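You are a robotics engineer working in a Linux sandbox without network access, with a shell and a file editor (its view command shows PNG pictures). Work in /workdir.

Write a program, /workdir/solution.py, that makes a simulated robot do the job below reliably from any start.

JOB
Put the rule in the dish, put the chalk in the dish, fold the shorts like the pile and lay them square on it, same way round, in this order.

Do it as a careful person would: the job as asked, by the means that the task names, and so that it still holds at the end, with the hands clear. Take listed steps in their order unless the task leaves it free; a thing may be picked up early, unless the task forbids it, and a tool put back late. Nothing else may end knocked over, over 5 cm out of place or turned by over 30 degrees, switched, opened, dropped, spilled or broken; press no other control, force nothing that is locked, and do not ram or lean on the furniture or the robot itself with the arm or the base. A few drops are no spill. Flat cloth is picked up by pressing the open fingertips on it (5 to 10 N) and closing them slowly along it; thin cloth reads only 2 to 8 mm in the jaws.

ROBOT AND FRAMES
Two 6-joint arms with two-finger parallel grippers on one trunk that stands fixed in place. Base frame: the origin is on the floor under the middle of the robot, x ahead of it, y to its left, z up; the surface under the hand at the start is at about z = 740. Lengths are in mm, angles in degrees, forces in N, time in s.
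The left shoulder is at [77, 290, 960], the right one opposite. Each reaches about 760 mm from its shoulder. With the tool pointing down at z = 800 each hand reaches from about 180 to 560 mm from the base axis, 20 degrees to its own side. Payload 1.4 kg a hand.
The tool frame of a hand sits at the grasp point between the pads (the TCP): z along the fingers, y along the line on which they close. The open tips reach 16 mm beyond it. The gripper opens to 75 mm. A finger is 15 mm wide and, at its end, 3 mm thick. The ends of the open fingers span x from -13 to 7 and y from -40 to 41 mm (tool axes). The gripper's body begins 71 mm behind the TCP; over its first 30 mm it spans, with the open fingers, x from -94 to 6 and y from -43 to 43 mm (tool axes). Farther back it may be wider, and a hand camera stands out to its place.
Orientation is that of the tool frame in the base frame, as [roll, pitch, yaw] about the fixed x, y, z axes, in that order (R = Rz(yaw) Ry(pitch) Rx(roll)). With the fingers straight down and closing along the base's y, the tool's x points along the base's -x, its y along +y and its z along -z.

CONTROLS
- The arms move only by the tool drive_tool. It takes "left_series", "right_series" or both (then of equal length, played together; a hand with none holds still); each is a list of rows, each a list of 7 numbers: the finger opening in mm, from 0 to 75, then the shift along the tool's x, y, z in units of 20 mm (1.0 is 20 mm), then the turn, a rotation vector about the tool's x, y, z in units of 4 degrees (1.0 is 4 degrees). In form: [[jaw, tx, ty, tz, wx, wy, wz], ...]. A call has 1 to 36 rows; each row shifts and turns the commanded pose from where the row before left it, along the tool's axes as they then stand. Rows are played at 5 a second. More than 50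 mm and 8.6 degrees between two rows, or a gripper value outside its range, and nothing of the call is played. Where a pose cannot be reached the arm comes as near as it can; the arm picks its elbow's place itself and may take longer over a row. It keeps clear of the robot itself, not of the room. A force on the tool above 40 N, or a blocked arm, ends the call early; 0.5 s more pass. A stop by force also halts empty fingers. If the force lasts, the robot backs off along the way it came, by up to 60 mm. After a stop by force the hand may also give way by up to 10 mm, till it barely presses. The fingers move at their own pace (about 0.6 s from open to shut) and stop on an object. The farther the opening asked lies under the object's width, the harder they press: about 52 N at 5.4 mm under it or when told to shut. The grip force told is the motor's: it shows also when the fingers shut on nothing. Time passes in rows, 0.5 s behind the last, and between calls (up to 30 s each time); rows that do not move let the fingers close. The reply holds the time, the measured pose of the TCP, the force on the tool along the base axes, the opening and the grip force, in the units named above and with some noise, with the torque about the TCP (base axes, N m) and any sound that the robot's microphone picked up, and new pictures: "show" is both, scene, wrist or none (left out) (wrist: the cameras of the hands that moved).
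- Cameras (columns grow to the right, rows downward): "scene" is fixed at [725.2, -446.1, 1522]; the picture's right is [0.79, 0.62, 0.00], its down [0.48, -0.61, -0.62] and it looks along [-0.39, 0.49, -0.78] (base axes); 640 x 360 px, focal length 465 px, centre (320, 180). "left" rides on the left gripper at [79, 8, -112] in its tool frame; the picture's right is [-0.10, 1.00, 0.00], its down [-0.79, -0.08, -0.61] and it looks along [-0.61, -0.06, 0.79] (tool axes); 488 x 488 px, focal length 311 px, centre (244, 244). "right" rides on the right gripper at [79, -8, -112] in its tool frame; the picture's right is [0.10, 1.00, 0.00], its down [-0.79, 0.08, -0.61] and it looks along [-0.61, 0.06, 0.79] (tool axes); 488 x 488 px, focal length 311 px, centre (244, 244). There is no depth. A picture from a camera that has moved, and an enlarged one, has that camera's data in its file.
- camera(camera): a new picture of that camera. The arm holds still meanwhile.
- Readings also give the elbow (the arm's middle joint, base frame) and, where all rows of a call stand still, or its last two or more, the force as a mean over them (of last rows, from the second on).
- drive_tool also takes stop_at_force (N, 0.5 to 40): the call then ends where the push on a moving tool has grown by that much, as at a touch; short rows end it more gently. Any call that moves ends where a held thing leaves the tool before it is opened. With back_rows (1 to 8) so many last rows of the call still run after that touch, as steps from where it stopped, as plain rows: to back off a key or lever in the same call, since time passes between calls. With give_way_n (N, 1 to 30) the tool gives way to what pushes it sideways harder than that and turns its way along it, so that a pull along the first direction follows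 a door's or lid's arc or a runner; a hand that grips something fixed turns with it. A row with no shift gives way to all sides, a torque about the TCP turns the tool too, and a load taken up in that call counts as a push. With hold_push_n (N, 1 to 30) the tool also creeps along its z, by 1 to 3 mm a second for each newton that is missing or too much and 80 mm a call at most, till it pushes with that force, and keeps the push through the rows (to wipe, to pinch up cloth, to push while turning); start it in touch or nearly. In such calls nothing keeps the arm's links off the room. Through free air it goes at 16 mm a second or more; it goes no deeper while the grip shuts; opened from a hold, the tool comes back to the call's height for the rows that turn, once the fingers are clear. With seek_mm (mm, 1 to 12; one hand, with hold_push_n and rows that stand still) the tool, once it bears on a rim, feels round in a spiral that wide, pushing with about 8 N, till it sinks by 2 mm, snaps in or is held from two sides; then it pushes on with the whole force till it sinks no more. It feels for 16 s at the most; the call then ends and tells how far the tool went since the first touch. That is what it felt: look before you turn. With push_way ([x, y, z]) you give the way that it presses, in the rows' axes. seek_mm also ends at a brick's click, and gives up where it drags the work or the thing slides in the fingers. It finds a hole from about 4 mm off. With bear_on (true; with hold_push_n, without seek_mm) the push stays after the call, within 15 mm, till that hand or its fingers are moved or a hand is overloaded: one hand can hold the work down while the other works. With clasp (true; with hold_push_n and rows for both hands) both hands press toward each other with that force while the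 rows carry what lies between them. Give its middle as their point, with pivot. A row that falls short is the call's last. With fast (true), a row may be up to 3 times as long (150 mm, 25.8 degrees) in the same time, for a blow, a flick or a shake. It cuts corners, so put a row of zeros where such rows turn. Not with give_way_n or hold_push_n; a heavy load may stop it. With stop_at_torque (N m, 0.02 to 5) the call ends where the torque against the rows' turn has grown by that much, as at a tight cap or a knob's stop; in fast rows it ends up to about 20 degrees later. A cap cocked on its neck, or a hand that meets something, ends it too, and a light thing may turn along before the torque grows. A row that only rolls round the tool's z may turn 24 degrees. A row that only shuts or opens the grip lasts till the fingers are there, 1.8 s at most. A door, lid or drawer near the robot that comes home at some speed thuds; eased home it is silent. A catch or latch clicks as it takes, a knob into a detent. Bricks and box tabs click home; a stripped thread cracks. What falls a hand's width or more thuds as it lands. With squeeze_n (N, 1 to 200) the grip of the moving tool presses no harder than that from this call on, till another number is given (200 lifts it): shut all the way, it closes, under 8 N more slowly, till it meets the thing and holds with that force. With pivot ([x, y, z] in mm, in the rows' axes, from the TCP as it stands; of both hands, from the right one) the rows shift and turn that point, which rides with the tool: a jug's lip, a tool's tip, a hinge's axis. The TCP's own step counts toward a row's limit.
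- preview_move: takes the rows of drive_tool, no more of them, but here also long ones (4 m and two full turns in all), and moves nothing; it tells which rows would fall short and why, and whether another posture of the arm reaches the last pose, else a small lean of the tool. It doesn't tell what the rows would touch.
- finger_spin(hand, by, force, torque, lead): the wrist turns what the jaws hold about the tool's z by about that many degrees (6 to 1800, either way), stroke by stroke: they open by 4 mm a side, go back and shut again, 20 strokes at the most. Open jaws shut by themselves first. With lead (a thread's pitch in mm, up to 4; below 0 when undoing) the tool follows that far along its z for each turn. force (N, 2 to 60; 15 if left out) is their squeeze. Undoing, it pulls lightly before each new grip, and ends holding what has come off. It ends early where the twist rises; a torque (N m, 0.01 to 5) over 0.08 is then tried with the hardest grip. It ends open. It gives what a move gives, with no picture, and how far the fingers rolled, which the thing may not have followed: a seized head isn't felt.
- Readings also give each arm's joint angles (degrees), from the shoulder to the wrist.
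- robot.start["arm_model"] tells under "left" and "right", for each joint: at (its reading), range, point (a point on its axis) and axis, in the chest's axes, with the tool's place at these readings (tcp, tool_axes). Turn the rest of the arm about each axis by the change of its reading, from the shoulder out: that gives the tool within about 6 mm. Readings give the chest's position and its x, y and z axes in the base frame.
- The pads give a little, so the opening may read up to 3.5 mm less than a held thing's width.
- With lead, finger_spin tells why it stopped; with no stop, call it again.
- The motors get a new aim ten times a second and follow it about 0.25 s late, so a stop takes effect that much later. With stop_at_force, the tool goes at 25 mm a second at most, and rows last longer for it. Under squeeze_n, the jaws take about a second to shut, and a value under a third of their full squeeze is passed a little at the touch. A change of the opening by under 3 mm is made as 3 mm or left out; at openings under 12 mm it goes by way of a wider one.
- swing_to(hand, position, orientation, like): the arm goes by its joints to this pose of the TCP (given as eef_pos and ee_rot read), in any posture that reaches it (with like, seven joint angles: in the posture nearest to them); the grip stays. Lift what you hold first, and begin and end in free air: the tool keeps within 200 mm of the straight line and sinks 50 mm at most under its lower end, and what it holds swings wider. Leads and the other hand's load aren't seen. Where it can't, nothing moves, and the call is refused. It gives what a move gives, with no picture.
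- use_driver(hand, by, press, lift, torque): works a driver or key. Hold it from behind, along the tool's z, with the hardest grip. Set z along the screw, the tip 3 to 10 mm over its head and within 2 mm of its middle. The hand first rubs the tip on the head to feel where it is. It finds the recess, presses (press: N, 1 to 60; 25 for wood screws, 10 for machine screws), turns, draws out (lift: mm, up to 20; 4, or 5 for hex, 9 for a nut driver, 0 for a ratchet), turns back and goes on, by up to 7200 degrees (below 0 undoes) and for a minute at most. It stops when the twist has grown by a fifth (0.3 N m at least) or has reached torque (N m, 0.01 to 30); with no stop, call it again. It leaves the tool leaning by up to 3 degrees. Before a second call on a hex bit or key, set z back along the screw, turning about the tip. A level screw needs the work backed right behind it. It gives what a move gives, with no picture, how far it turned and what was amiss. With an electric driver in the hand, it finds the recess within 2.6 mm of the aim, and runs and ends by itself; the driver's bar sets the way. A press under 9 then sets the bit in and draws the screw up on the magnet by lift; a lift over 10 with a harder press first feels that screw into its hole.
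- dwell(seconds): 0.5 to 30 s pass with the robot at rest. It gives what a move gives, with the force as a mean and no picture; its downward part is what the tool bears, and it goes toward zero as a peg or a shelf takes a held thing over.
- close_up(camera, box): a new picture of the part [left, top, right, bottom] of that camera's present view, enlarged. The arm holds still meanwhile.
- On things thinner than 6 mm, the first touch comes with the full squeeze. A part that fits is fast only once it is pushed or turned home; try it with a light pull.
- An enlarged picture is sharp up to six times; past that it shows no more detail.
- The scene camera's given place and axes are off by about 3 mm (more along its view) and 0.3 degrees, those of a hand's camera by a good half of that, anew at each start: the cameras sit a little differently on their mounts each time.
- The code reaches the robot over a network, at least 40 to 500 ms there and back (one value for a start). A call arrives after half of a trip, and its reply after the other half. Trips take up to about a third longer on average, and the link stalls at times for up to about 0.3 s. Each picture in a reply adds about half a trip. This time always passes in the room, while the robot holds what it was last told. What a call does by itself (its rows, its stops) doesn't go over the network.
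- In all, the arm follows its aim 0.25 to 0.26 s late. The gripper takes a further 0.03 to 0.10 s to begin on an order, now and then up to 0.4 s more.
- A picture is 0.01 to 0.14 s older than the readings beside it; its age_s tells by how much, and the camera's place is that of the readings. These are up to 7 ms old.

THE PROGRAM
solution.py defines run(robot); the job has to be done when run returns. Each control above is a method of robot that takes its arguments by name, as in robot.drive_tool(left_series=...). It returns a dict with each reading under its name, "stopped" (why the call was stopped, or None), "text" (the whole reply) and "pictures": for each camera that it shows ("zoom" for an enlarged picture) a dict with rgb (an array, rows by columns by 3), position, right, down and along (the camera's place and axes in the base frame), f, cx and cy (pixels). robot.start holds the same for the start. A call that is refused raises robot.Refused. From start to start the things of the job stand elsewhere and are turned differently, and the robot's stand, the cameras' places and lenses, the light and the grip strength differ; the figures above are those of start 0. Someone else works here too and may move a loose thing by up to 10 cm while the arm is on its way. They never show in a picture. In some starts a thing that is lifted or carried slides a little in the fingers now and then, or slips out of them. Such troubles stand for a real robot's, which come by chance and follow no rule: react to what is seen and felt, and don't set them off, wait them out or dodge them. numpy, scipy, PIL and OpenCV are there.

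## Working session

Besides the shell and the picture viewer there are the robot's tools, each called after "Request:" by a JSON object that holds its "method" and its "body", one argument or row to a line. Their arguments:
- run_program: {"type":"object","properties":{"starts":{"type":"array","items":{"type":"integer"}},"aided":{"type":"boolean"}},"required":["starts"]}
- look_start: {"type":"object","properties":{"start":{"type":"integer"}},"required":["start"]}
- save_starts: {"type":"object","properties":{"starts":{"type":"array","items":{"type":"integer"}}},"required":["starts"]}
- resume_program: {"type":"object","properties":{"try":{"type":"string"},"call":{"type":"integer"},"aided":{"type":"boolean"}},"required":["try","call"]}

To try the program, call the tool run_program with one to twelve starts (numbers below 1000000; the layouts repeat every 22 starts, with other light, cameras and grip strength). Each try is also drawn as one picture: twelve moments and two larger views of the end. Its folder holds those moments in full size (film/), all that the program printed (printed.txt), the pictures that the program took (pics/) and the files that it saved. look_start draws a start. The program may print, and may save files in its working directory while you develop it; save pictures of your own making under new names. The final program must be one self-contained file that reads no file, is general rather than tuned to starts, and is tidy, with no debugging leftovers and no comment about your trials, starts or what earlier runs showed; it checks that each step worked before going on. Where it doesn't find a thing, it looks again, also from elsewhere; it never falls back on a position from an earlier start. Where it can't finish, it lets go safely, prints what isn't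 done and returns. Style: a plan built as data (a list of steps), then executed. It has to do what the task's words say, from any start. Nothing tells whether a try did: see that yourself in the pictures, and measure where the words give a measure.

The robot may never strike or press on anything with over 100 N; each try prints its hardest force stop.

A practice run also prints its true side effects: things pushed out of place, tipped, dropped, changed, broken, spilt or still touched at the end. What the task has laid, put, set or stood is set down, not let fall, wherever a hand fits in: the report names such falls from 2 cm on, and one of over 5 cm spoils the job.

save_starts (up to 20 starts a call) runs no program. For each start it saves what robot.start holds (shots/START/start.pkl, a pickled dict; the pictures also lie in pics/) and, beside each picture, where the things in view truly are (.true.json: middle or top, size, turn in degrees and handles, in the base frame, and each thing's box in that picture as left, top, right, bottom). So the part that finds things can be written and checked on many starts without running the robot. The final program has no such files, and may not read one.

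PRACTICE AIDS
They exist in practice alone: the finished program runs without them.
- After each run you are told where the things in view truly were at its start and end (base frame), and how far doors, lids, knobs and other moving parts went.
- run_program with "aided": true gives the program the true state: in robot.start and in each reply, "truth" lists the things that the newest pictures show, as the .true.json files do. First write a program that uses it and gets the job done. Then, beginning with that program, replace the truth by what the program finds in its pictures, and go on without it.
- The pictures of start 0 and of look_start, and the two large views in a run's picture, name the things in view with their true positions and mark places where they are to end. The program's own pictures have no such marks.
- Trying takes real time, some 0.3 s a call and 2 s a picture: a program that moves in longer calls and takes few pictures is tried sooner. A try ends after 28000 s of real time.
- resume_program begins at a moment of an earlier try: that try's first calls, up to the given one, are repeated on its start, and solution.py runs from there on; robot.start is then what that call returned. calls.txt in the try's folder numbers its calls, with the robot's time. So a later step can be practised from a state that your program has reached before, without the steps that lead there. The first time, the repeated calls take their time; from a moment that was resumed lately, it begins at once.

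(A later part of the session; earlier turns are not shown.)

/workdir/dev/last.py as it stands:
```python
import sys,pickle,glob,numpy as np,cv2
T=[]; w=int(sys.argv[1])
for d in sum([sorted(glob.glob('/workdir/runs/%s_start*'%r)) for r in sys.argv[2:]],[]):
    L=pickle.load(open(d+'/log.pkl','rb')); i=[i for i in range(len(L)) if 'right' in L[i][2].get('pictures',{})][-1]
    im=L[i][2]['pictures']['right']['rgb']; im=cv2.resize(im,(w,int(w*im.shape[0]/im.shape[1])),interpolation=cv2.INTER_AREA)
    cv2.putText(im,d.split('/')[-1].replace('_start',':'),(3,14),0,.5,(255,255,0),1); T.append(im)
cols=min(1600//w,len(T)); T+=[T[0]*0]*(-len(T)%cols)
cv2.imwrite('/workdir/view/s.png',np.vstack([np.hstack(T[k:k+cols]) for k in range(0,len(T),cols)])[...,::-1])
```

```bash
cd /workdir && cat src/e_things.py src/f_cloth.py
```

```text
# ---------------------------------------------------------------- looking the table over

class Job:
    """The hands, and what is known of the table."""

    def __init__(self, robot):
        self.hands = Hands(robot)
        self.places = {}      # last seen frame of each small thing
        self.in_dish = []     # those that have been put in the dish
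        self.shorts = None    # their shape
        self.frame = None     # where they lie
        self.grips = {}       # where the hands are to take them
        self.pile = None


def look_at_corners(hands, outline, inset=110):
    sights = []
    for side, sign in zip(SIDES, (1, -1)):
        for ahead in (-1, 1):
            corner = raised(outline[(outline @ [ahead, sign]).argmax()], TABLE)
            sights += hands.look_at(side, corner, [-inset * ahead, -inset * sign, 330])
        hands.park(side)
    return sights


def survey(job):
    """Looks the table over from many postures, which also tells how far the arms' readings are off."""
    hands = job.hands
    hands.park(*SIDES)
    sights = hands.look('scene', *SIDES)
    for side in SIDES:
        for view in SURVEY[side]:
            hands.travel(**{side: Pose(np.array(view[:3]), tool_axes(*view[3:]), 75)})
            sights += hands.look(side)
        hands.park(side)
    calibrate(sights)
    for inset in (110, 200):
        outline = next(iter(patches(sights)), None)
        if outline is None:
            raise Failed('no cloth is to be seen')
        sights += look_at_corners(hands, outline, inset)
        tree = cKDTree(patches(sights)[0])
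        calibrate(sights, lambda points: tree.query(points)[0] < 15, (12, 8, 5, 5))
        job.shorts = Shorts(patches(sights)[0])
        if job.shorts.lie_open:
            job.frame = job.shorts.frame
            for thing in (RULE, CHALK, DISH):
                job.places[thing] = spot(sights, thing)
            return
    raise Failed('the shorts do not lie open and flat with their legs toward the robot')


# ---------------------------------------------------------------- rule and chalk

Hold = namedtuple('Hold', 'pitch along')


def spot(sights, thing, z=TABLE):
    """Where the nearest of the sights that show a thing whole has it, or None."""
    seen = [(norm(raised(frame.origin, z) - sight.place) / sight.focal, frame)
            for sight in sights for frame in [sight.box(thing, z)] if frame]
    return min(seen, key=lambda pair: pair[0])[1] if seen else None


def find(job, *things):
    """Looks for things with the empty left hand where they were last seen, then with the scene camera too all over."""
    found = {}
    for thing in things:
        last = job.places[thing]
        targets = [(last.origin, [])] if last else []
        targets += [((x, y), ['scene']) for y in (200, -50) for x in (330, 600)]
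        views = list(product(targets, ([-80, 0, 330], [60, -130, 330])))
        while thing not in found:
            if not views:
                raise Failed(f'the {thing.name} is not to be seen')
            (target, cameras), offset = views.pop(0)
            sights = job.hands.look_at('left', raised(target, TABLE), offset) + job.hands.look(*cameras)
            found.update({other: frame for other in things for frame in [spot(sights, other)] if frame})
    job.places.update(found)


def corners_in_dish(job, thing):
    """A thing's corners in the frame of the dish, or None if it does not lie within it."""
    corners = np.array([[1, 1], [1, -1], [-1, 1], [-1, -1]]) * [thing.length / 2, thing.width / 2]
    corners = job.places[DISH].local(job.places[thing].world(corners))
    return corners if (np.abs(corners) < [DISH.length / 2 + 5, DISH.width / 2 + 3]).all() else None


def grasp(arm, frame, z, alongs=(0,), pitch=0.):
    """The least leaning pose whose fingers close across frame, and how it holds what lies there."""
    choices = []
    for way in (frame, frame.moved(turn=180)):
        for along in alongs:
            tip = raised(way.world([along, 0]), z)
            lean = arm.lean(tip, way.angle, pitch, level=3., floor=z + 20)
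            if lean:
                pose = Pose(tip, tool_axes(way.angle, *lean), None)
                twist = np.degrees(arm.solve(tip, pose.axes)[0][5])
                cost = (lean[0] - pitch) ** 2 + 3 * lean[1] ** 2 + 2 * along ** 2 + (twist / 8) ** 2
                choices.append((cost, pose, Hold(lean[0], along)))
    if not choices:
        raise Failed(f'the left hand cannot reach {frame.origin.round()}')
    return min(choices, key=lambda choice: choice[0])[1:]


def pick_up(job, thing):
    """Closes in on a thing under the hand's eye and lifts it. Tells how it is held, or None."""
    hands, arm = job.hands, job.hands.arms['left']
    alongs = np.linspace(-1, 1, 7) * (thing.length / 2 - 12)
    floor = TABLE + (0 if corners_in_dish(job, thing) is None else DISH_FLOOR)
    for _ in range(4):
        aimed = job.places[thing]
        pose, hold = grasp(arm, aimed, floor + GRIP_HEIGHT, alongs)
        tilt = abs(pose.axes[2, 1])
        hands.travel(left=backed(pose, 60, 60, 75))
        hands.move(dict(left=[backed(pose, 20, 20 + 40 * tilt)]), rest=2)
        sight = hands.look('left')[0]
        job.places[thing] = sight.box(thing, floor) or aimed
        if norm(job.places[thing].origin - aimed.origin) < 12:
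            break
    if not sight.shows(thing, job.places[thing]):
        return None
    opening = thing.width + 28 - 12 * tilt
    pose = Pose(pose.tip + raised(job.places[thing].origin - aimed.origin, 0), pose.axes, opening)
    hands.settle(left=backed(pose, 0, 24 + tilt * opening / 2, opening))
    if not hands.move(dict(left=[backed(pose, 0, tilt * opening / 3)]), 10., stop_at_force=25):
        hands.grip('left', 0, 7, squeeze_n=30)
        lifted = backed(hands.aimed('left'), 0, CARRY_HEIGHT)
        if -5 < arm.width - thing.width < 10 and not hands.move(dict(left=[lifted]), 15.) and hands.holds('left', 10):
            return hold
    return None


def lower_into_dish(job, thing, side, hold):
    """Carries the held thing low over the table and lowers it lengthwise into one side of the dish."""
    hands, arm = job.hands, job.hands.arms['left']
    start = hands.aimed('left')
    for _ in range(3):
        dish = job.places[DISH]
        outward_by = np.clip(PLATE[0] + DISH.length / 2 - dish.origin[0], 0, (DISH.length - thing.length) / 2 - 10)
        place = dish.moved(outward_by, side * DISH.width / 5.2)
        pose, placing = grasp(arm, place, TABLE + DISH_FLOOR + GRIP_HEIGHT, [hold.along], hold.pitch)
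        dip = abs(np.sin(np.radians(hold.pitch - placing.pitch))) * (thing.length / 2 + abs(hold.along))
        stopped = hands.move(dict(left=[backed(pose, 0, CARRY_HEIGHT + dip)]), 22., by_joints=True, rest=2)
        if stopped or not hands.holds('left', 10):
            return
        if hands.look('left')[0].agrees(DISH, dish):
            job.places[thing] = place
            hands.settle(12., left=backed(pose, 0, 14 + dip))
            if dip > 4:
                # Held lightly, a slanting thing swivels flat in the fingers as its low end meets the dish.
                hands.move(dict(left=[backed(pose, 0, 3)]), 6., squeeze_n=6)
            return
        if hands.move(dict(left=[start]), 22., by_joints=True):
            return
        watched = hands.look_at('right', raised(dish.origin, TABLE), [40, -280, 330]) + hands.look('scene', 'left')
        job.places[DISH] = spot(watched, DISH) or dish
        hands.park('right')


def put_in_dish(job, thing, leave_room):
    """Puts a thing in the dish, clear of what is there. With leave_room, it has to end in one half of it."""
    hands = job.hands
    for _ in range(7):
        find(job, DISH, thing, *job.in_dish)
        corners = corners_in_dish(job, thing)
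        if corners is not None and (not leave_room or np.abs(corners[:, 1].mean()) > np.ptp(corners[:, 1]) / 2):
            job.in_dish.append(thing)
            return
        taken = sum(job.places[DISH].local(job.places[other].origin)[1] for other in job.in_dish)
        hold = pick_up(job, thing)
        if hold:
            lower_into_dish(job, thing, -1 if taken >= 0 else 1, hold)
        if hands.holds('left', 10):
            hands.touch('left', 4)
        hands.grip('left', max(hands.jaws['left'], thing.width + 12))
        hands.withdraw('left')
    raise Failed(f'the {thing.name} does not get into the dish')


def check_dish(job):
    """Makes sure that what was put in the dish still lies there."""
    find(job, DISH, *job.in_dish)
    job.hands.park('left')
    for thing in job.in_dish:
        if corners_in_dish(job, thing) is None:
            raise Failed(f'the {thing.name} is no longer in the dish')


# ---------------------------------------------------------------- folding

# A place of the left side seam, how far the hand is turned there, and where that part of the shorts lies.
Grip = namedtuple('Grip', 'along yaw frame')


def pinch(hands, side, force, highest):
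    """Presses the open fingertips on cloth, unless they land on something higher, and closes them along it."""
    hands.touch(side, force)
    if hands.pose(side).tip[2] > highest:
        return False
    hands.grip(side, 0, 5, squeeze_n=20, **hands.pressing(side, force))
    return hands.holds(side)


def carry(hands, stations, step):
    """Moves hands that hold cloth through stations (a pose for each), and makes sure that they still do."""
    sides = list(stations[0])
    for pace in (step, step / 2, step / 2):
        stopped = hands.move({side: [station[side] for station in stations] for side in sides}, pace)
        if not all(hands.holds(side, .3) for side in sides):
            raise Failed('the cloth has slipped out of the fingers')
        if not stopped:
            return
        gaps = [sum(norm(station[side].tip - hands.pose(side).tip) for side in sides) for station in stations]
        stations = stations[np.argmin(gaps):]
    raise Failed('the cloth is held back')


def stroke(hands, side, start, shift):
    """Slides cloth over the table, by pressing open fingertips on it at the frame start."""
    pose = hands.arms[side].reach(raised(start.origin, TABLE + 18), start.angle, jaw=75, level=20.)
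    hands.travel(**{side: backed(pose, 30, 60)})
    hands.settle(**{side: pose})
    goal = hands.pose(side).tip[:2] + shift
    hands.touch(side, 8)
    for _ in range(4):
        rest = goal - hands.pose(side).tip[:2]
        if rest @ shift < 3 * norm(shift):
            break
        hands.move({side: [shifted(hands.aimed(side), rest)]}, 6., **hands.pressing(side, 8))
    hands.move({side: [Pose(hands.pose(side).tip + 10 * UP, hands.aimed(side).axes, None)]}, 15.)
    hands.withdraw(side)


def seam_place(job, side, inset=0.):
    """The frame at the place of the left side seam that a hand is to take, or that far within."""
    along, yaw, frame = job.grips[side]
    return frame.moved(along, job.shorts.side(along), yaw).moved(v=-inset)


def locate_grip(job, side, sights, off):
    """Fits a grip to its corner of the shorts, which is off by about that much, and keeps it in the hand's reach."""
    shorts, frame = job.shorts, job.grips[side].frame
    best = dict(left=shorts.hem + 55, right=shorts.waist - 72)[side]
    near = norm(shorts.points - [best, shorts.side(best)]) < 150
    frame = track(sights, frame, [(shorts.points[near], shorts.normals[near])], TABLE + 4, first_gate=off + 15,
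                  trust=(off, off, off / 6))[0]
    for along, yaw in product(np.arange(best, 0, -4 * np.sign(best)), (0, 10, 20)):
        job.grips[side] = Grip(along, yaw, frame)
        place = seam_place(job, side, 10)
        lean = job.hands.arms[side].lean(raised(place.origin, TABLE + 18), place.angle, 30, -2,
                                         level=30., floor=TABLE + 28)
        if lean and lean[1] <= 0:
            return


def gap_to_dish(job):
    """How far the dish stands from the place of the left hand."""
    corners = np.array([[1, 1], [1, -1], [-1, -1], [-1, 1]]) * [DISH.length / 2, DISH.width / 2]
    rim = job.places[DISH].world(np.linspace(corners, np.roll(corners, 1, 0), 40).reshape(-1, 2))
    rim = seam_place(job, 'left').local(rim)
    return rim[np.abs(rim[:, 0]) < 25, 1].min(initial=np.inf)


def make_room(job):
    """Finds the shorts anew, and slides them till both hands can get at their left side seam."""
    hands, shorts = job.hands, job.shorts
    for _ in range(7):
        hands.park(*SIDES)
        sights = look_at_corners(hands, job.frame.world(shorts.points))
        job.frame = track(sights, job.frame, [(shorts.points, shorts.normals)], TABLE + 4, first_gate=110)[0]
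        job.places[DISH] = spot(sights, DISH) or job.places[DISH]
        for side in SIDES:
            job.grips[side] = Grip(0., 0., job.frame)
            locate_grip(job, side, sights, 30.)
        too_far, gap = shorts.waist - 112 - job.grips['right'].along, gap_to_dish(job)
        if too_far > 0:
            stroke(hands, 'left', job.frame.moved(-30, 75), -min(.6 * too_far + 10, 80) * job.frame.u)
        elif gap < FINGER_ROOM:
            stroke(hands, 'right', job.frame.moved(10, -70), (gap - FINGER_ROOM - 12) * job.frame.v)
        else:
            return
    raise Failed('the hands find no room at the side of the shorts')


def take_edge(job, side, pitch):
    """Pinches up the left side seam. Tells how much cloth there is between the grip and the middle line."""
    hands = job.hands
    for more in (0, 0, 0, 11, 11):
        opening, depth = 56 + more, EDGE_BITE[side] + more

        def above():
            place = seam_place(job, side, depth - opening / 2)
            return hands.arms[side].reach(raised(place.origin, TABLE + 18), place.angle, pitch, -2, opening,
                                          level=30., floor=TABLE + 28)

        hands.travel(**{side: backed(above(), 30, 70, 75)})
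        locate_grip(job, side, hands.look(side), 12.)
        hands.settle(**{side: above()})
        if pinch(hands, side, 7, TABLE + 14):
            hands.move({side: [backed(hands.aimed(side), 0, 25)]}, rest=2)
            if hands.holds(side, 1.5):
                return job.shorts.side(job.grips[side].along) - depth
        hands.grip(side, opening)
        hands.withdraw(side)
    raise Failed(f'the {side} hand gets no hold of the shorts')


def fold_lengthwise(job):
    """Lays the left half over the right half, by its side seam."""
    hands, shorts = job.hands, job.shorts
    span = {side: take_edge(job, side, pitch) for side, pitch in zip(SIDES, (-5, 30))}
    slack = dict(left=(-8, 9, 0), right=(12, 0, 0))

    def grips(frame, places, left_roll, *right_lean):
        """The poses of both hands, at places (shift along the seam, v, height) in a frame."""
        tips = {side: raised(frame.world([job.grips[side].along + u, v]), TABLE + height)
                for side, (u, v, height) in places.items()}
        return {side: hands.arms[side].reach(tips[side], frame.angle + yaw, pitch, roll, short=100)
                for side, (yaw, pitch, roll) in zip(SIDES, ((0, 2, left_roll), right_lean))}

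    def lifted(out, up, slope):
        """Both grips in one plane of that slope, the left one at these parts of its span."""
        way = np.array([0, np.cos(np.radians(slope)), np.sin(np.radians(slope))])
        return {side: span['left'] * np.array([0, out, up]) - (span['left'] - span[side]) * way for side in SIDES}

    def over(part):
        """That part of the way from above the middle line down to the right side seam."""
        arc = (1 + .4 * part * (1 - part)) * np.array([0, -part, 1 - part])
        return {side: (span[side] - 8) * arc + part * np.array(slack[side]) + 20 * UP for side in SIDES}

    # Lifting the seam slides the shorts to the left, where the left hand can follow them down again.
    # The right hand is turned outward meanwhile, so that the seam cannot catch on its camera.
    goal = Frame(*FOLDING_PLACE)
    midway = Frame((job.frame.origin + goal.origin) / 2, (job.frame.angle + goal.angle) / 2)
    carry(hands, [grips(job.frame, lifted(1, .36, 20), -10, 18, 30, 0),
                  grips(midway, lifted(.85, .71, 45), -35, 24, 30, 0),
                  grips(goal, lifted(.63, .95, 62), -50, 28, 30, 0)], 30.)
    carry(hands, [grips(goal, over(part), -65, 28, 30, -5) for part in (0, .25, .5)], 25.)
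    job.frame = track(hands.look(*SIDES, 'scene'), goal, [shorts.right_half()], TABLE + 4, first_gate=70)[0]
    carry(hands, [grips(job.frame, over(.75), -64, 24, 32, -15), grips(job.frame, over(1), -62, 20, 36, -25)], 15.)
    landing = grips(job.frame, over(1), -62, job.grips['right'].yaw + 4, 40, -25)
    hands.settle(**landing)

    # The strip that was in the jaws stands up: the open fingers stroke it outward and flat.
    lower_finger = dict(left=TABLE + 17, right=TABLE + 22)
    opened = {side: Pose(raised(pose.tip[:2], lower_finger[side] + 15 * abs(pose.axes[2, 1])), pose.axes, 30)
              for side, pose in landing.items()}
    hands.settle(**opened)
    hands.move({side: [shifted(pose, -70 * job.frame.v), shifted(pose, -80 * job.frame.v, 30)]
                for side, pose in opened.items()}, 12.)
    hands.withdraw(*SIDES)
    hands.park(*SIDES)


def locate_halved(job):
    """Finds where the halved shorts lie, and makes sure that they are halved."""
    hands, shorts = job.hands, job.shorts
    sights = []
    for side, target, offset in (('right', [-120, -260], [60, 0]), ('right', [220, -170], [-120, -20]),
                                 ('left', [180, -20], [-100, 20]), ('left', [-100, -40], [40, 20])):
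        sights += hands.look_at(side, raised(job.frame.world(target), TABLE), raised(offset @ job.frame.axes, 340))
        if target[0] * (side == 'right' or -1) > 0:
            hands.park(side)
    job.frame = track(sights, job.frame, [shorts.right_half()], TABLE + 4, first_gate=90)[0]
    outline = next((job.frame.local(patch) for patch in patches(sights, TABLE + 8)
                    if job.frame.local(patch.mean(0))[1] > -shorts.width), np.zeros((1, 2)))
    box = np.array([outline.min(0), outline.max(0)])
    if np.abs(box - [[shorts.hem, -shorts.width], [shorts.waist, 0]]).max() > 50:
        raise Failed('the shorts do not lie folded in half')


def make_way(job):
    """Slides the halved shorts away from the pile, if they lie too near it to be towed onto it."""
    lack = TOW_ROOM + job.frame.local(job.pile.frame.origin)[1]
    if lack > 0:
        stroke(job.hands, 'left', job.frame.moved(120, -60), (lack + 50) * job.frame.v)
        job.hands.park('left')
        job.frame = job.frame.moved(0, .75 * (lack + 50), (lack + 50) / 10)
        locate_halved(job)


def fold_across(job):
    """Lifts the halved shorts by the crease till the legs hang, and lays them back on their legs."""
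    hands, shorts, frame = job.hands, job.shorts, job.frame
    crease = shorts.waist - job.pile.length + 9
    legs = crease - shorts.hem
    places = dict(left=(crease + 3, -40), right=(crease - 3, 30 - shorts.side(crease)))
    pitch = dict(left=32, right=12)

    def grips(ahead, height, roll, jaw=None):
        return {side: hands.arms[side].reach(raised(frame.moved(u=ahead).world(places[side]), TABLE + height),
                                             frame.angle - 87, pitch[side], roll, jaw, level=1 + 20 * (roll == 0))
                for side in SIDES}

    hands.travel(**grips(0, 90, 0, 75))
    hands.settle(**grips(0, 28, 0))
    for side in SIDES:
        for _ in range(3):
            if pinch(hands, side, 12, TABLE + 30):
                break
            hands.grip(side, 75)
            hands.settle(**{side: grips(0, 28, 0)[side]})
        else:
            raise Failed(f'the {side} hand gets no hold of the crease')
    carry(hands, [grips(ahead * legs, height * legs, roll)
                  for ahead, height, roll in ((.14, .3, 10), (.54, .7, 40), (.92, 1.06, 65))], 20.)
    carry(hands, [grips(ahead * legs, height * legs, roll)
                  for ahead, height, roll in ((.92, .93, 65), (.7, .75, 65), (.44, .5, 60), (.09, .14, 55))], 15.)
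    hands.move(dict(left=[backed(hands.aimed('left'), 0, 5, 40)]), rest=3)
    hands.withdraw('left')
    # A first short pull takes up the slack for the tow.
    carry(hands, [dict(right=shifted(hands.aimed('right'), [-20, -20] @ frame.axes))], 15.)
    job.frame = frame.moved(shorts.waist - 25, -20)
```

```bash
cd /workdir && cat src/g_pile.py src/h_plan.py; python3 dev/last.py 400 056
```

```text
# ---------------------------------------------------------------- the pile
# Folded shorts have their frame where spine and waistband meet; u and v point away from them.

Pile = namedtuple('Pile', 'frame length top')


def straight_edges(shorts, spine=230):
    """That much of the spine of folded shorts, and the edge of their waistband."""
    return [straight([-spine, 0], [-12, 0]), straight([0, -12], [0, 12 - shorts.side(shorts.waist - 15)])]


def measure_pile(job):
    """Finds the pile: where its top pair lies, which way round, and how long it is folded."""
    hands, height, sights = job.hands, TABLE + 24, []

    def outline():
        return next((patch for patch in patches(sights, height)
                     if job.frame.local(patch.mean(0))[1] < -job.shorts.width - 50), None)

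    for target in ((430, -750), (430, -600), (620, -700), (280, -820)):
        sights += hands.look_at('right', raised(target, height), [-130, 30, 380])
        if outline() is not None:
            break
    else:
        raise Failed('the pile is not to be seen')
    for way in np.array([[1, 1], [1, -1], [-1, -1], [-1, 1]]):
        corner = outline()[(outline() @ way).argmax()]
        sights += hands.look_at('right', raised(corner - 40 * way, height), raised([-60, 40] - 50 * way, 360))
    middle, _, angle = cv2.minAreaRect(outline().astype(np.float32))
    # The folded pair leaves one corner of its rectangle empty: beside the waistband, away from the spine.
    frame = min((Frame(middle, wrap(angle + turn)) for turn in range(0, 360, 90)),
                key=lambda frame: (frame.local(outline()) @ [1, -1]).max())
    if abs(wrap(frame.angle - job.frame.angle)) > 45:
        raise Failed('the pile is turned too far for the shorts to be laid on it the same way round')
    frame = frame.moved(*frame.local(outline()).max(0))
    for edge, offset in (([-130, -30], [-30, -100]), ([-30, -90], [-140, 0]), ([-40, -40], [-100, -90])):
        sights += hands.look_at('right', raised(frame.world(edge), height), raised(offset @ frame.axes, 330))
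    frame, _, height = track(sights, frame, straight_edges(job.shorts), height - 4, rise=1.5, least_slope=.05)
    local = frame.local(outline())
    job.pile = Pile(frame.moved(3, 6, 1.3), 3 - np.median(local[outward(local)[:, 0] < -.9, 0]), height + 11)


def watch_folded(job, slant, trust, above=340):
    """Brings the frame of the towed shorts up to date, and tells how unsure it is.

    They swing more than they stretch, so trust is given along and across their diagonal of this slant.
    """
    hands, diagonal = job.hands, Frame([0, 0], slant)
    target, base = job.frame.world([-50, -60]), hands.arms['left'].base
    place = base + (target - base) * min(560 / norm(target - base), .9)
    sights = hands.look_at('left', raised(target, TABLE), raised(place - target, above)) + hands.look('scene')
    edges = [tuple(map(diagonal.local, edge)) for edge in straight_edges(job.shorts, 150)]
    frame, unsure, _ = track(sights, job.frame.moved(turn=slant), edges, TABLE + 9, doubt=4., rise=3., trust=trust)
    job.frame = frame.moved(turn=-slant)
    return unsure


def locate_folded(job):
    """Finds the folded shorts, and makes sure that they are as long as those on the pile."""
    tip = job.hands.pose('right').tip
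    for above in (340, 440, 260):
        unsure = watch_folded(job, heading(-job.frame.local(tip)), (40., 40., 5.), above)
        if unsure[:2].max() < 15 and abs(28 - job.frame.local(tip)[0] - job.pile.length) < 40:
            return
    raise Failed('the shorts do not lie folded like the pile')


def plan_tow(start, angle, grip, goal, base):
    """The way of a grip that tows folded shorts like a trailer into the goal frame: its points and their turn.

    grip is the place of the grip in the frame of the shorts. The pull sways to either side to steer them,
    but a wide sway, or one toward the end, warps them more than it turns them.
    """
    corners = np.array([[0, 0], [-280, 0], [-280, -290], [0, -200]])
    progress = np.linspace(goal.local(start)[1], grip[1], 31)
    climb = np.diff(np.interp(progress, [-145, -65], [TRAILER_CLIMB, 0]))
    late = np.interp(progress[1:], [-230, -170], [1, 0])

    def tow(choice):
        length, sways = choice[0] / 30, np.interp(np.linspace(0, 4, 30), range(5), choice[1:])
        aside = np.sin(np.radians(sways))
        turns = climb + np.degrees(length * aside / (1 + .8 * aside ** 2) / TRAILER_LENGTH)
        pulls = np.radians(angle + np.cumsum(turns) - turns / 2 + heading(grip) + TRAILER_SKEW + sways)
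        points = start + length * np.cumsum(np.c_[np.cos(pulls), np.sin(pulls)], axis=0)
        return points, angle + np.cumsum(turns), sways

    def faults(choice):
        points, angles, sways = tow(choice)
        misses = Frame(points[-1], angles[-1]).world(corners - grip) - goal.world(corners)
        u, v = goal.local(points).T
        foul = np.maximum(HEM_CLEARANCE - u, 0) * np.interp(v, [-70, -30, 10, 50], [0, 1, 1, 0])
        return np.r_[misses.ravel(), foul / 4, np.maximum(norm(points - base) - TOW_REACH, 0) / 2,
                     choice[1:] / 14, np.diff(choice[1:]) / 20, late * sways * np.sqrt(choice[0]) / 90]

    first = np.r_[norm(goal.world(grip) - start) + 1, np.zeros(5)]
    return tow(least_squares(faults, first, bounds=([0] + [-55] * 5, [2000] + [55] * 5), x_scale=10.).x)[:2]


def tow_station(job, point, angle):
    """The pose of the towing hand at a point of its way: high enough to lift the crease over the pile's edge."""
    height = np.interp(-job.pile.frame.local(point)[1], [-190, -40, 120, 230],
                       [TABLE + 28, TABLE + 95, TABLE + 95, job.pile.top + 28])
    return dict(right=job.hands.arms['right'].reach(raised(point, height), angle - 88, 12, 55,
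                                                    short=40, floor=height + 10, room=5))


def lay_on_pile(job):
    """Tows the folded shorts by the outer end of their crease up onto the pile, stretch by stretch."""
    hands, goal = job.hands, job.pile.frame.moved(*TOW_AIM)
    tip = hands.pose('right').tip
    grips = [job.frame.local(tip)]
    for _ in range(20):
        slant = heading(-np.mean(grips, 0))
        grip = Frame([0, 0], slant).world([-norm(np.mean(grips, 0)) - 4, 0])
        points, angles = plan_tow(tip[:2], heading(job.frame.origin - tip[:2]) - slant, grip, goal,
                                  hands.arms['right'].base)
        pace = norm(points[1] - points[0])
        is_last = pace * len(points) < 70
        end = (len(points) if is_last else int(min(70 / pace, len(points) / 2))) - 1
        stations = [tow_station(job, points[index], angles[index]) for index in range(end, -1, -int(20 / pace) - 1)]
        carry(hands, stations[::-1], 22.)
        if is_last:
            hands.settle(**stations[0])
            hands.move(dict(right=[backed(hands.aimed('right'), 0, 5, 40)]), rest=3)
            hands.withdraw('right')
            hands.park(*SIDES)
            return
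        tip = hands.pose('right').tip
        angle = heading(Frame(points[end], angles[end]).world(-grip) - tip[:2]) - slant
        drawn_up = max(tip[2] - TABLE - 50, 0) / 2      # lifted cloth spans less ground
        job.frame = Frame(tip[:2], angle).moved(*grip * (drawn_up / norm(grip) - 1))
        if norm(job.frame.origin - job.pile.frame.origin) > 110:
            watch_folded(job, slant, (8., 10., 3.))
            if tip[2] < TABLE + 45:
                grips.append(job.frame.local(tip))
    raise Failed('the shorts do not get onto the pile')


def check_pile(job):
    """Makes sure that the shorts lie square on the pile. Seen aslant across them, their edges hide those below."""
    pile, height, sights = job.pile.frame, job.pile.top + 14, []
    for edge, offset in (([-130, -40], [0, -200]), ([-40, -100], [-200, 0]), ([-60, -60], [-170, -170])):
        sights += job.hands.look_at('right', raised(pile.world(edge), height), raised(offset @ pile.axes, 260))
    job.hands.park('right')
    frame, unsure, _ = track(sights, pile, straight_edges(job.shorts), height, rise=3., least_slope=.4)
    job.frame = frame.moved(6, 4, 2.2)      # seen so, the edges seem to lie this far within
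    corners = [[0, 0], [-job.pile.length, 0], [0, -job.shorts.width]]
    if unsure[:2].max() > 15 or np.abs(pile.local(job.frame.world(corners)) - corners).max() > 33:
        raise Failed('the shorts do not lie square on the pile')


# ---------------------------------------------------------------- the plan

Step = namedtuple('Step', 'words action arguments', defaults=[()])

PLAN = [
    Step('look the table over', survey),
    Step('put the rule in the dish', put_in_dish, (RULE, True)),
    Step('put the chalk in the dish', put_in_dish, (CHALK, False)),
    Step('make room at the side of the shorts', make_room),
    Step('fold the shorts lengthwise', fold_lengthwise),
    Step('check that fold', locate_halved),
    Step('measure the pile', measure_pile),
    Step('make way for the tow', make_way),
    Step('fold the shorts across', fold_across),
    Step('check that fold', locate_folded),
    Step('lay the shorts on the pile', lay_on_pile),
    Step('check the pile', check_pile),
    Step('check the dish', check_dish),
]


def let_go(hands):
    """Sets down whatever is held, and takes the hands away."""
    for side in SIDES:
        try:
            if hands.holds(side):
                hands.touch(side, 4)
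                hands.grip(side, min(hands.arms[side].width + 25, 75))
            if hands.pose(side).tip[2] < TABLE + 120:
                hands.withdraw(side)
        except (Failed, hands.robot.Refused) as trouble:
            print(f'The {side} hand is not clear: {trouble}')


def run(robot):
    job = Job(robot)
    for index, step in enumerate(PLAN):
        try:
            step.action(job, *step.arguments)
        except (Failed, robot.Refused) as trouble:
            print(f'Stopped, because {trouble}. Not done: ' + '; '.join(step.words for step in PLAN[index:]) + '.')
            let_go(job.hands)
            return
    print('The job is done.')
```

View /workdir/view/s.png

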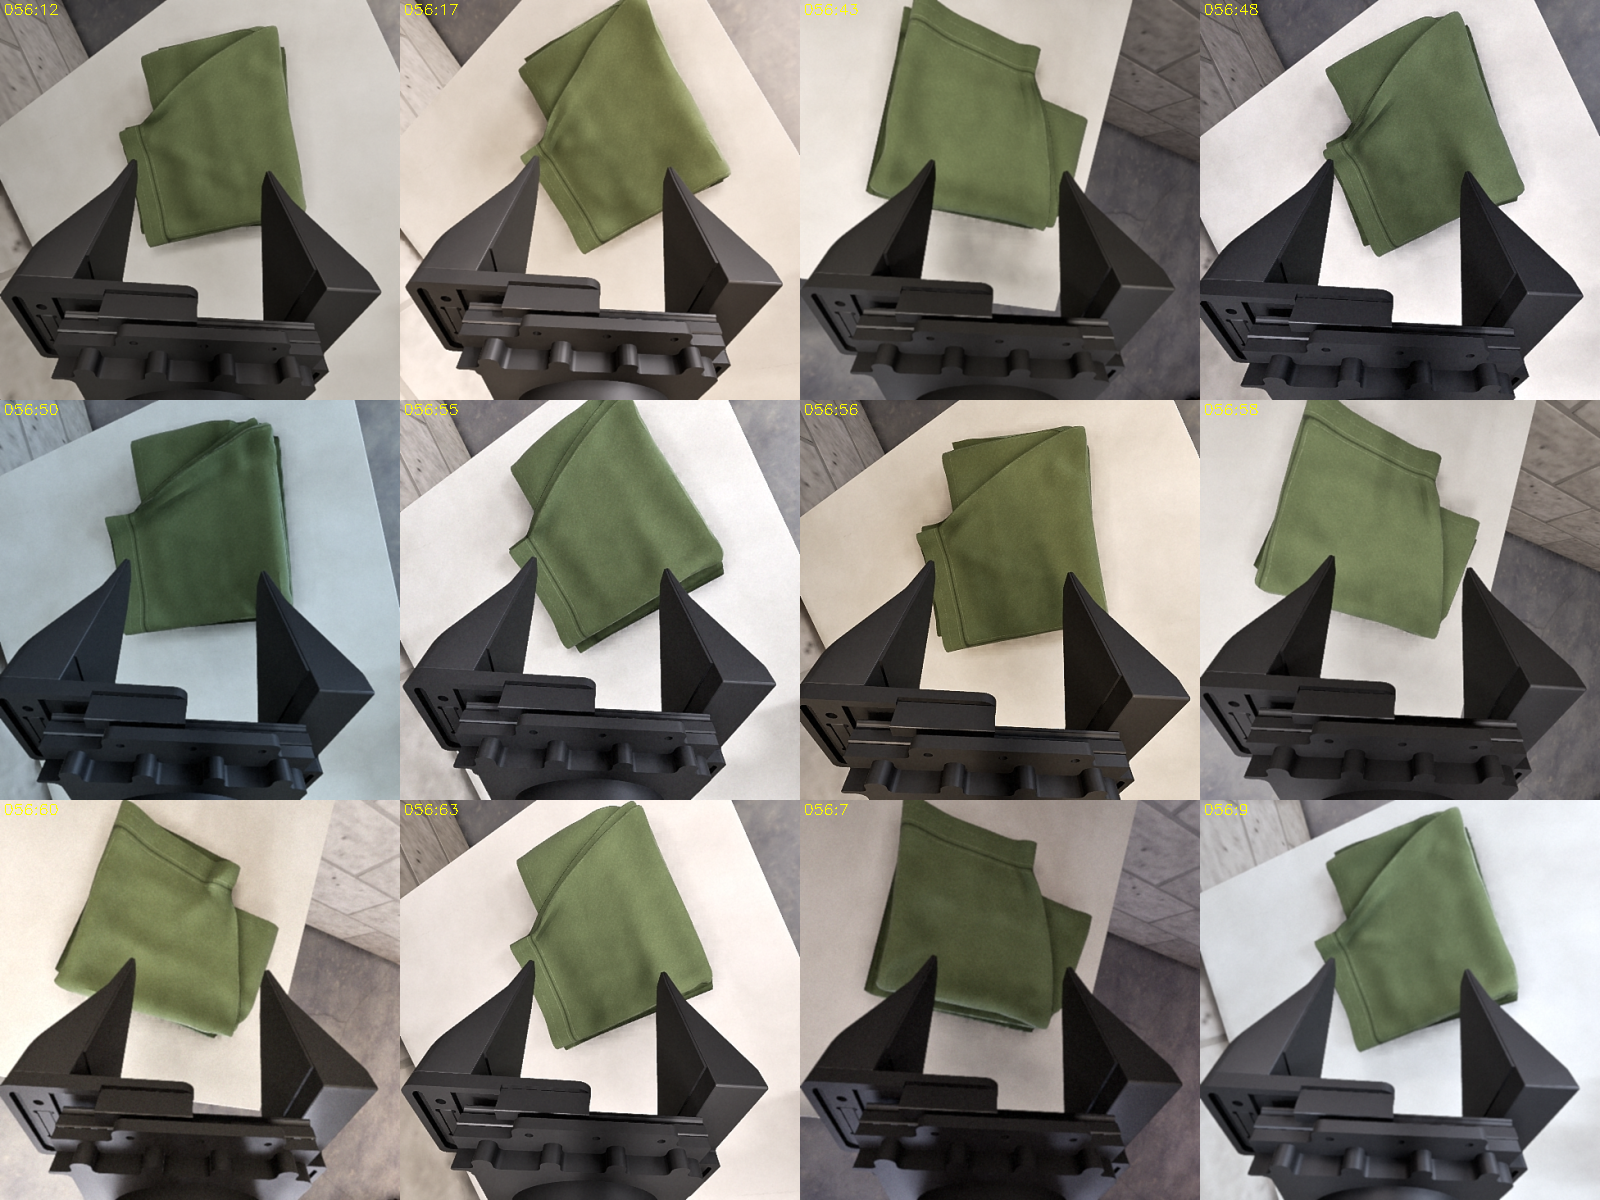

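```bash
cd /workdir && cat dev/score.py; cat dev/last.py; cat runs/056_start63/my.txt | head -80; ls runs/056_start63
```

```text
import sys,glob,re,numpy as np
R=[]
for d in sorted(sum([glob.glob('/workdir/runs/%s_start*'%a) for a in sys.argv[1:]],[]),key=lambda d:(d.split('/')[-1][:3],int(d.split('start')[-1]))):
    txt=open(d+'/my.txt').read(); m=re.search(r'LAID corners (\[\[.*?\]\]) own (\[\[.*?\]\]) z (\[.*?\]) top (\S+) \| seen (.*) pile est (.*)',txt); n=d.split('/')[-1].replace('_start',':')
    err=re.findall(r'Failed: .*|\w+Error.*',txt)
    if not m: print(n,'NOT LAID',err); continue
    C,O,Z=(np.array(eval(m[i])) for i in (1,2,3)); P=np.r_[C,O]; lo,hi=P.min(0),P.max(0)
    e=np.array([hi[0],-278-lo[0],hi[1],-317-lo[1]]); size=e[::2]+e[1::2]; sp=C[np.argmax(C@[-1,1])]
    ang=(np.degrees(np.arctan2(*(O[4]-sp)[::-1]))+np.degrees(np.arctan2(*(O[4]-O[2])[::-1]))-90)/2
    s1=re.search(r'S1 result hem \[ *(\S+) +(\S+) *\] waist \[ *(\S+) +(\S+) *\]',txt); s2=re.search(r'S2 result .* own (\[\[.*?\]\])',txt)
    margin=min(15-e.max(),25+e.min(),25-abs(size).max())
    print('%-7s out waist %3d crease %3d spine %3d hem %3d | size %3d %3d ang %4.1f margin %3d | under %3d top %d neck %s | S1 %s S2hem %s | %s'%(n,*e,*size,ang,margin,np.hypot(*(O[0]-O[1])),float(m[4]),O[4],s1 and [round(float(x)) for x in s1.groups()],s2 and eval(s2[1])[1],m[6].replace('  ',' ')),*err)
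    R.append([*e,*size,ang,margin])
print('mean',np.mean(R,0).round(1),'sd',np.std(R,0).round(1))
import sys,pickle,glob,numpy as np,cv2
T=[]; w=int(sys.argv[1])
for d in sum([sorted(glob.glob('/workdir/runs/%s_start*'%r)) for r in sys.argv[2:]],[]):
    L=pickle.load(open(d+'/log.pkl','rb')); i=[i for i in range(len(L)) if 'right' in L[i][2].get('pictures',{})][-1]
    im=L[i][2]['pictures']['right']['rgb']; im=cv2.resize(im,(w,int(w*im.shape[0]/im.shape[1])),interpolation=cv2.INTER_AREA)
    cv2.putText(im,d.split('/')[-1].replace('_start',':'),(3,14),0,.5,(255,255,0),1); T.append(im)
cols=min(1600//w,len(T)); T+=[T[0]*0]*(-len(T)%cols)
cv2.imwrite('/workdir/view/s.png',np.vstack([np.hstack(T[k:k+cols]) for k in range(0,len(T),cols)])[...,::-1])
survey F(372.2 -308.2 -5.3) None
== checkpoint survey call 49 clock 111.5 real 79
put_in_dish F(372.2 -308.2 -5.3) None
== checkpoint put_in_dish call 162 clock 304.8 real 265
put_in_dish F(372.2 -308.2 -5.3) None
== checkpoint put_in_dish call 191 clock 363.6 real 344
   track 202 F(372.2 -308.2 -5.3) -> F(371.7 -307.7 -5.3) sd [0.3 0.3 0.1] z 745.7 truth [[-193, 318], [-191, -316], [288, -196], [286, 198], [288, 3]]
   track 202 F(371.7 -307.7 -5.3) -> F(371.2 -307.7 -5.2) sd [1.9 0.9 0.4] z 744.0 truth [[-192, 319], [-190, -316], [289, -196], [287, 198], [289, 3]]
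   track 202 F(371.7 -307.7 -5.3) -> F(376.0 -308.6 -5.2) sd [2.  1.3 0.4] z 744.0 truth [[-197, 319], [-195, -315], [284, -196], [282, 198], [284, 3]]
make_room F(371.7 -307.7 -5.3) None
== checkpoint make_room call 205 clock 396.4 real 385
   track 207 F(371.2 -307.7 -5.2) -> F(371.1 -307.6 -5.2) sd [1.5 0.8 0.3] z 744.0 truth [[-192, 319], [-190, -316], [289, -196], [287, 197], [289, 3]]
   track 215 F(376.0 -308.6 -5.2) -> F(367.0 -301.1 -6.4) sd [2.7 2.8 0.7] z 743.9 truth [[-181, 309], [-176, -322], [289, -188], [286, 200], [286, 9]]
   track 228 F(445.0 -28.0 -5.0) -> F(445.2 -15.3 0.0) sd [0.9 0.9 0.2] z 744.7 truth [[-196, -115], [-189, -318], [290, -194], [260, -92], [287, 3]]
S1 result hem [ 9. 13.] waist [-4. 19.] z [762. 742. 745. 765.] top 766.0
fold_lengthwise F(445.2 -15.3 0.0) None
== checkpoint fold_lengthwise call 238 clock 474.4 real 967
   track 248 F(445.2 -15.3 0.0) -> F(452.8 -15.9 -0.5) sd [0.7 0.4 0.1] z 744.7 truth [[-182, -305], [-191, -318], [286, -197], [282, -178], [286, 1]]
locate_halved F(452.8 -15.9 -0.5) None
== checkpoint locate_halved call 249 clock 502.7 real 1012
   track 265 F(526.0 -648.0 0.0) -> F(529.1 -648.4 -0.2) sd [0.9 0.6 0.2] z 759.9 truth [[-262, 328], [-271, 315], [206, 434], [202, 453], [208, 632]]
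measure_pile F(452.8 -15.9 -0.5) (F(532.2 -642.4 1.1), np.float64(276.6560270833743), np.float64(770.9011127017292))
== checkpoint measure_pile call 266 clock 528.4 real 1055
make_way F(452.8 -15.9 -0.5) (F(532.2 -642.4 1.1), np.float64(276.6560270833743), np.float64(770.9011127017292))
== checkpoint make_way call 267 clock 529.7 real 1057
S2 result F(704.0 -34.0 1.5) corners [[-266, -281], [-77, -315], [0, 0], [-265, -12]] own [[-97, -298], [-77, -315], [0, -197], [-6, -184]] top 782.0
fold_across F(717.6 -38.2 -0.5) (F(532.2 -642.4 1.1), np.float64(276.6560270833743), np.float64(770.9011127017292))
== checkpoint fold_across call 285 clock 579.7 real 1672
   track 288 F(717.6 -38.2 45.5) -> F(710.6 -34.9 47.8) sd [1.2 2.2 0.8] z 750.4 truth [[-286, -130], [-285, -157], [-146, -131], [-141, -117], [-4, 5]]
locate_folded F(710.6 -34.9 1.7) (F(532.2 -642.4 1.1), np.float64(276.6560270833743), np.float64(770.9011127017292))
== checkpoint locate_folded call 289 clock 585.3 real 1741
   tow 289 grip [-253.1 -252.6] to go 705 angle 7.6 end -1.5
   track 293 F(683.9 -55.8 53.1) -> F(675.8 -54.7 54.3) sd [1.2 2.2 0.8] z 749.8 truth [[-283, -135], [-281, -161], [-143, -133], [-137, -120], [-4, 7]]
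   tow 293 grip [-253.1 -252.5] to go 655 angle 17.0 end -1.5
   track 297 F(642.0 -91.7 62.7) -> F(634.4 -94.9 63.3) sd [1.  2.  0.7] z 751.1 truth [[-277, -137], [-275, -163], [-136, -133], [-131, -119], [2, 8]]
   tow 297 grip [-252.2 -252.4] to go 586 angle 24.6 end -1.5
   track 301 F(609.1 -136.8 70.6) -> F(604.3 -139.2 71.5) sd [0.9 2.  0.7] z 750.2 truth [[-281, -134], [-280, -161], [-139, -133], [-133, -119], [0, 9]]
   tow 301 grip [-252.5 -252.1] to go 521 angle 31.5 end -1.5
   track 305 F(581.8 -204.4 77.3) -> F(575.3 -211.3 78.2) sd [1.  1.9 0.7] z 750.7 truth [[-282, -133], [-281, -160], [-136, -132], [-131, -119], [0, 10]]
   tow 305 grip [-252.5 -252.1] to go 447 angle 34.1 end -1.5
   track 309 F(568.1 -278.8 79.8) -> F(549.5 -288.4 82.4) sd [1.  1.7 0.6] z 751.9 truth [[-281, -131], [-282, -161], [-133, -136], [-127, -124], [5, 6]]
   tow 309 grip [-252.5 -252.1] to go 385 angle 34.1 end -1.4
   track 313 F(558.9 -339.8 79.0) -> F(548.0 -345.7 80.5) sd [1.  1.8 0.7] z 750.3 truth [[-282, -132], [-283, -163], [-136, -136], [-130, -123], [2, 5]]
   tow 313 grip [-252.5 -252.1] to go 325 angle 30.1 end -1.4
   track 317 F(559.6 -395.3 74.5) -> F(557.2 -398.5 74.7) sd [1.2 1.9 0.8] z 751.4 truth [[-275, -130], [-278, -163], [-135, -136], [-129, -123], [2, 6]]
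   tow 317 grip [-252.5 -252.1] to go 266 angle 20.3 end -1.4
   track 321 F(578.5 -460.8 65.2) -> F(576.9 -461.9 65.2) sd [2.3 3.6 1.2] z 749.1 truth [[-262, -126], [-270, -159], [-135, -132], [-128, -121], [4, 8]]
   tow 321 grip [-252.5 -252.1] to go 209 angle 10.1 end -1.3
   track 325 F(584.5 -525.9 55.1) -> F(580.5 -528.7 54.7) sd [4.1 5.8 1.9] z 749.2 truth [[-252, -124], [-264, -158], [-140, -128], [-129, -123], [2, 7]]
   tow 325 grip [-252.5 -252.1] to go 144 angle 3.5 end -1.3
   tow 326 grip [-252.5 -252.1] to go 88 angle 1.0 end -1.4
   tow 327 grip [-252.5 -252.1] to go 52 angle -0.4 end -1.5
lay_on_pile F(558.8 -610.9 1.3) (F(532.2 -642.4 1.1), np.float64(276.6560270833743), np.float64(770.9011127017292))
== checkpoint lay_on_pile call 336 clock 656.9 real 2219
   track 343 F(532.2 -642.4 1.1) -> F(526.2 -653.9 0.7) sd [2.9 2.  0.4] z 783.5 truth [[-86, -275], [-77, -310], [0, -194], [-8, -187], [0, 1]]
LAID corners [[-279, -286], [-84, -323], [0, -13], [-266, -15]] own [[-91, -287], [-84, -323], [-4, -208], [-12, -201], [0, -13]] z [773, 768, 776, 795, 782] top 801.0 | seen [-0.2 -7.4] 1.8 pile est [ 6.7 -2.9] -0.9 277 pile F(525.4 -639.7 2.0)
check_pile F(532.1 -649.8 2.9) (F(532.2 -642.4 1.1), np.float64(276.6560270833743), np.float64(770.9011127017292))
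== checkpoint check_pile call 346 clock 678.2 real 2236
check_dish F(532.1 -649.8 2.9) (F(532.2 -642.4 1.1), np.float64(276.6560270833743), np.float64(770.9011127017292))
== checkpoint check_dish call 352 clock 690.5 real 2245
calls.txt
film
film.png
log.pkl
my.txt
pics
printed.txt
solution.py
state_1115.pkl
state_3048.pkl
state_3636.pkl
state_3964.pkl
state_4744.pkl
state_5027.pkl
state_5284.pkl
state_5297.pkl
state_5797.pkl
state_5853.pkl
state_6569.pkl
state_6782.pkl
state_6905.pkl
```

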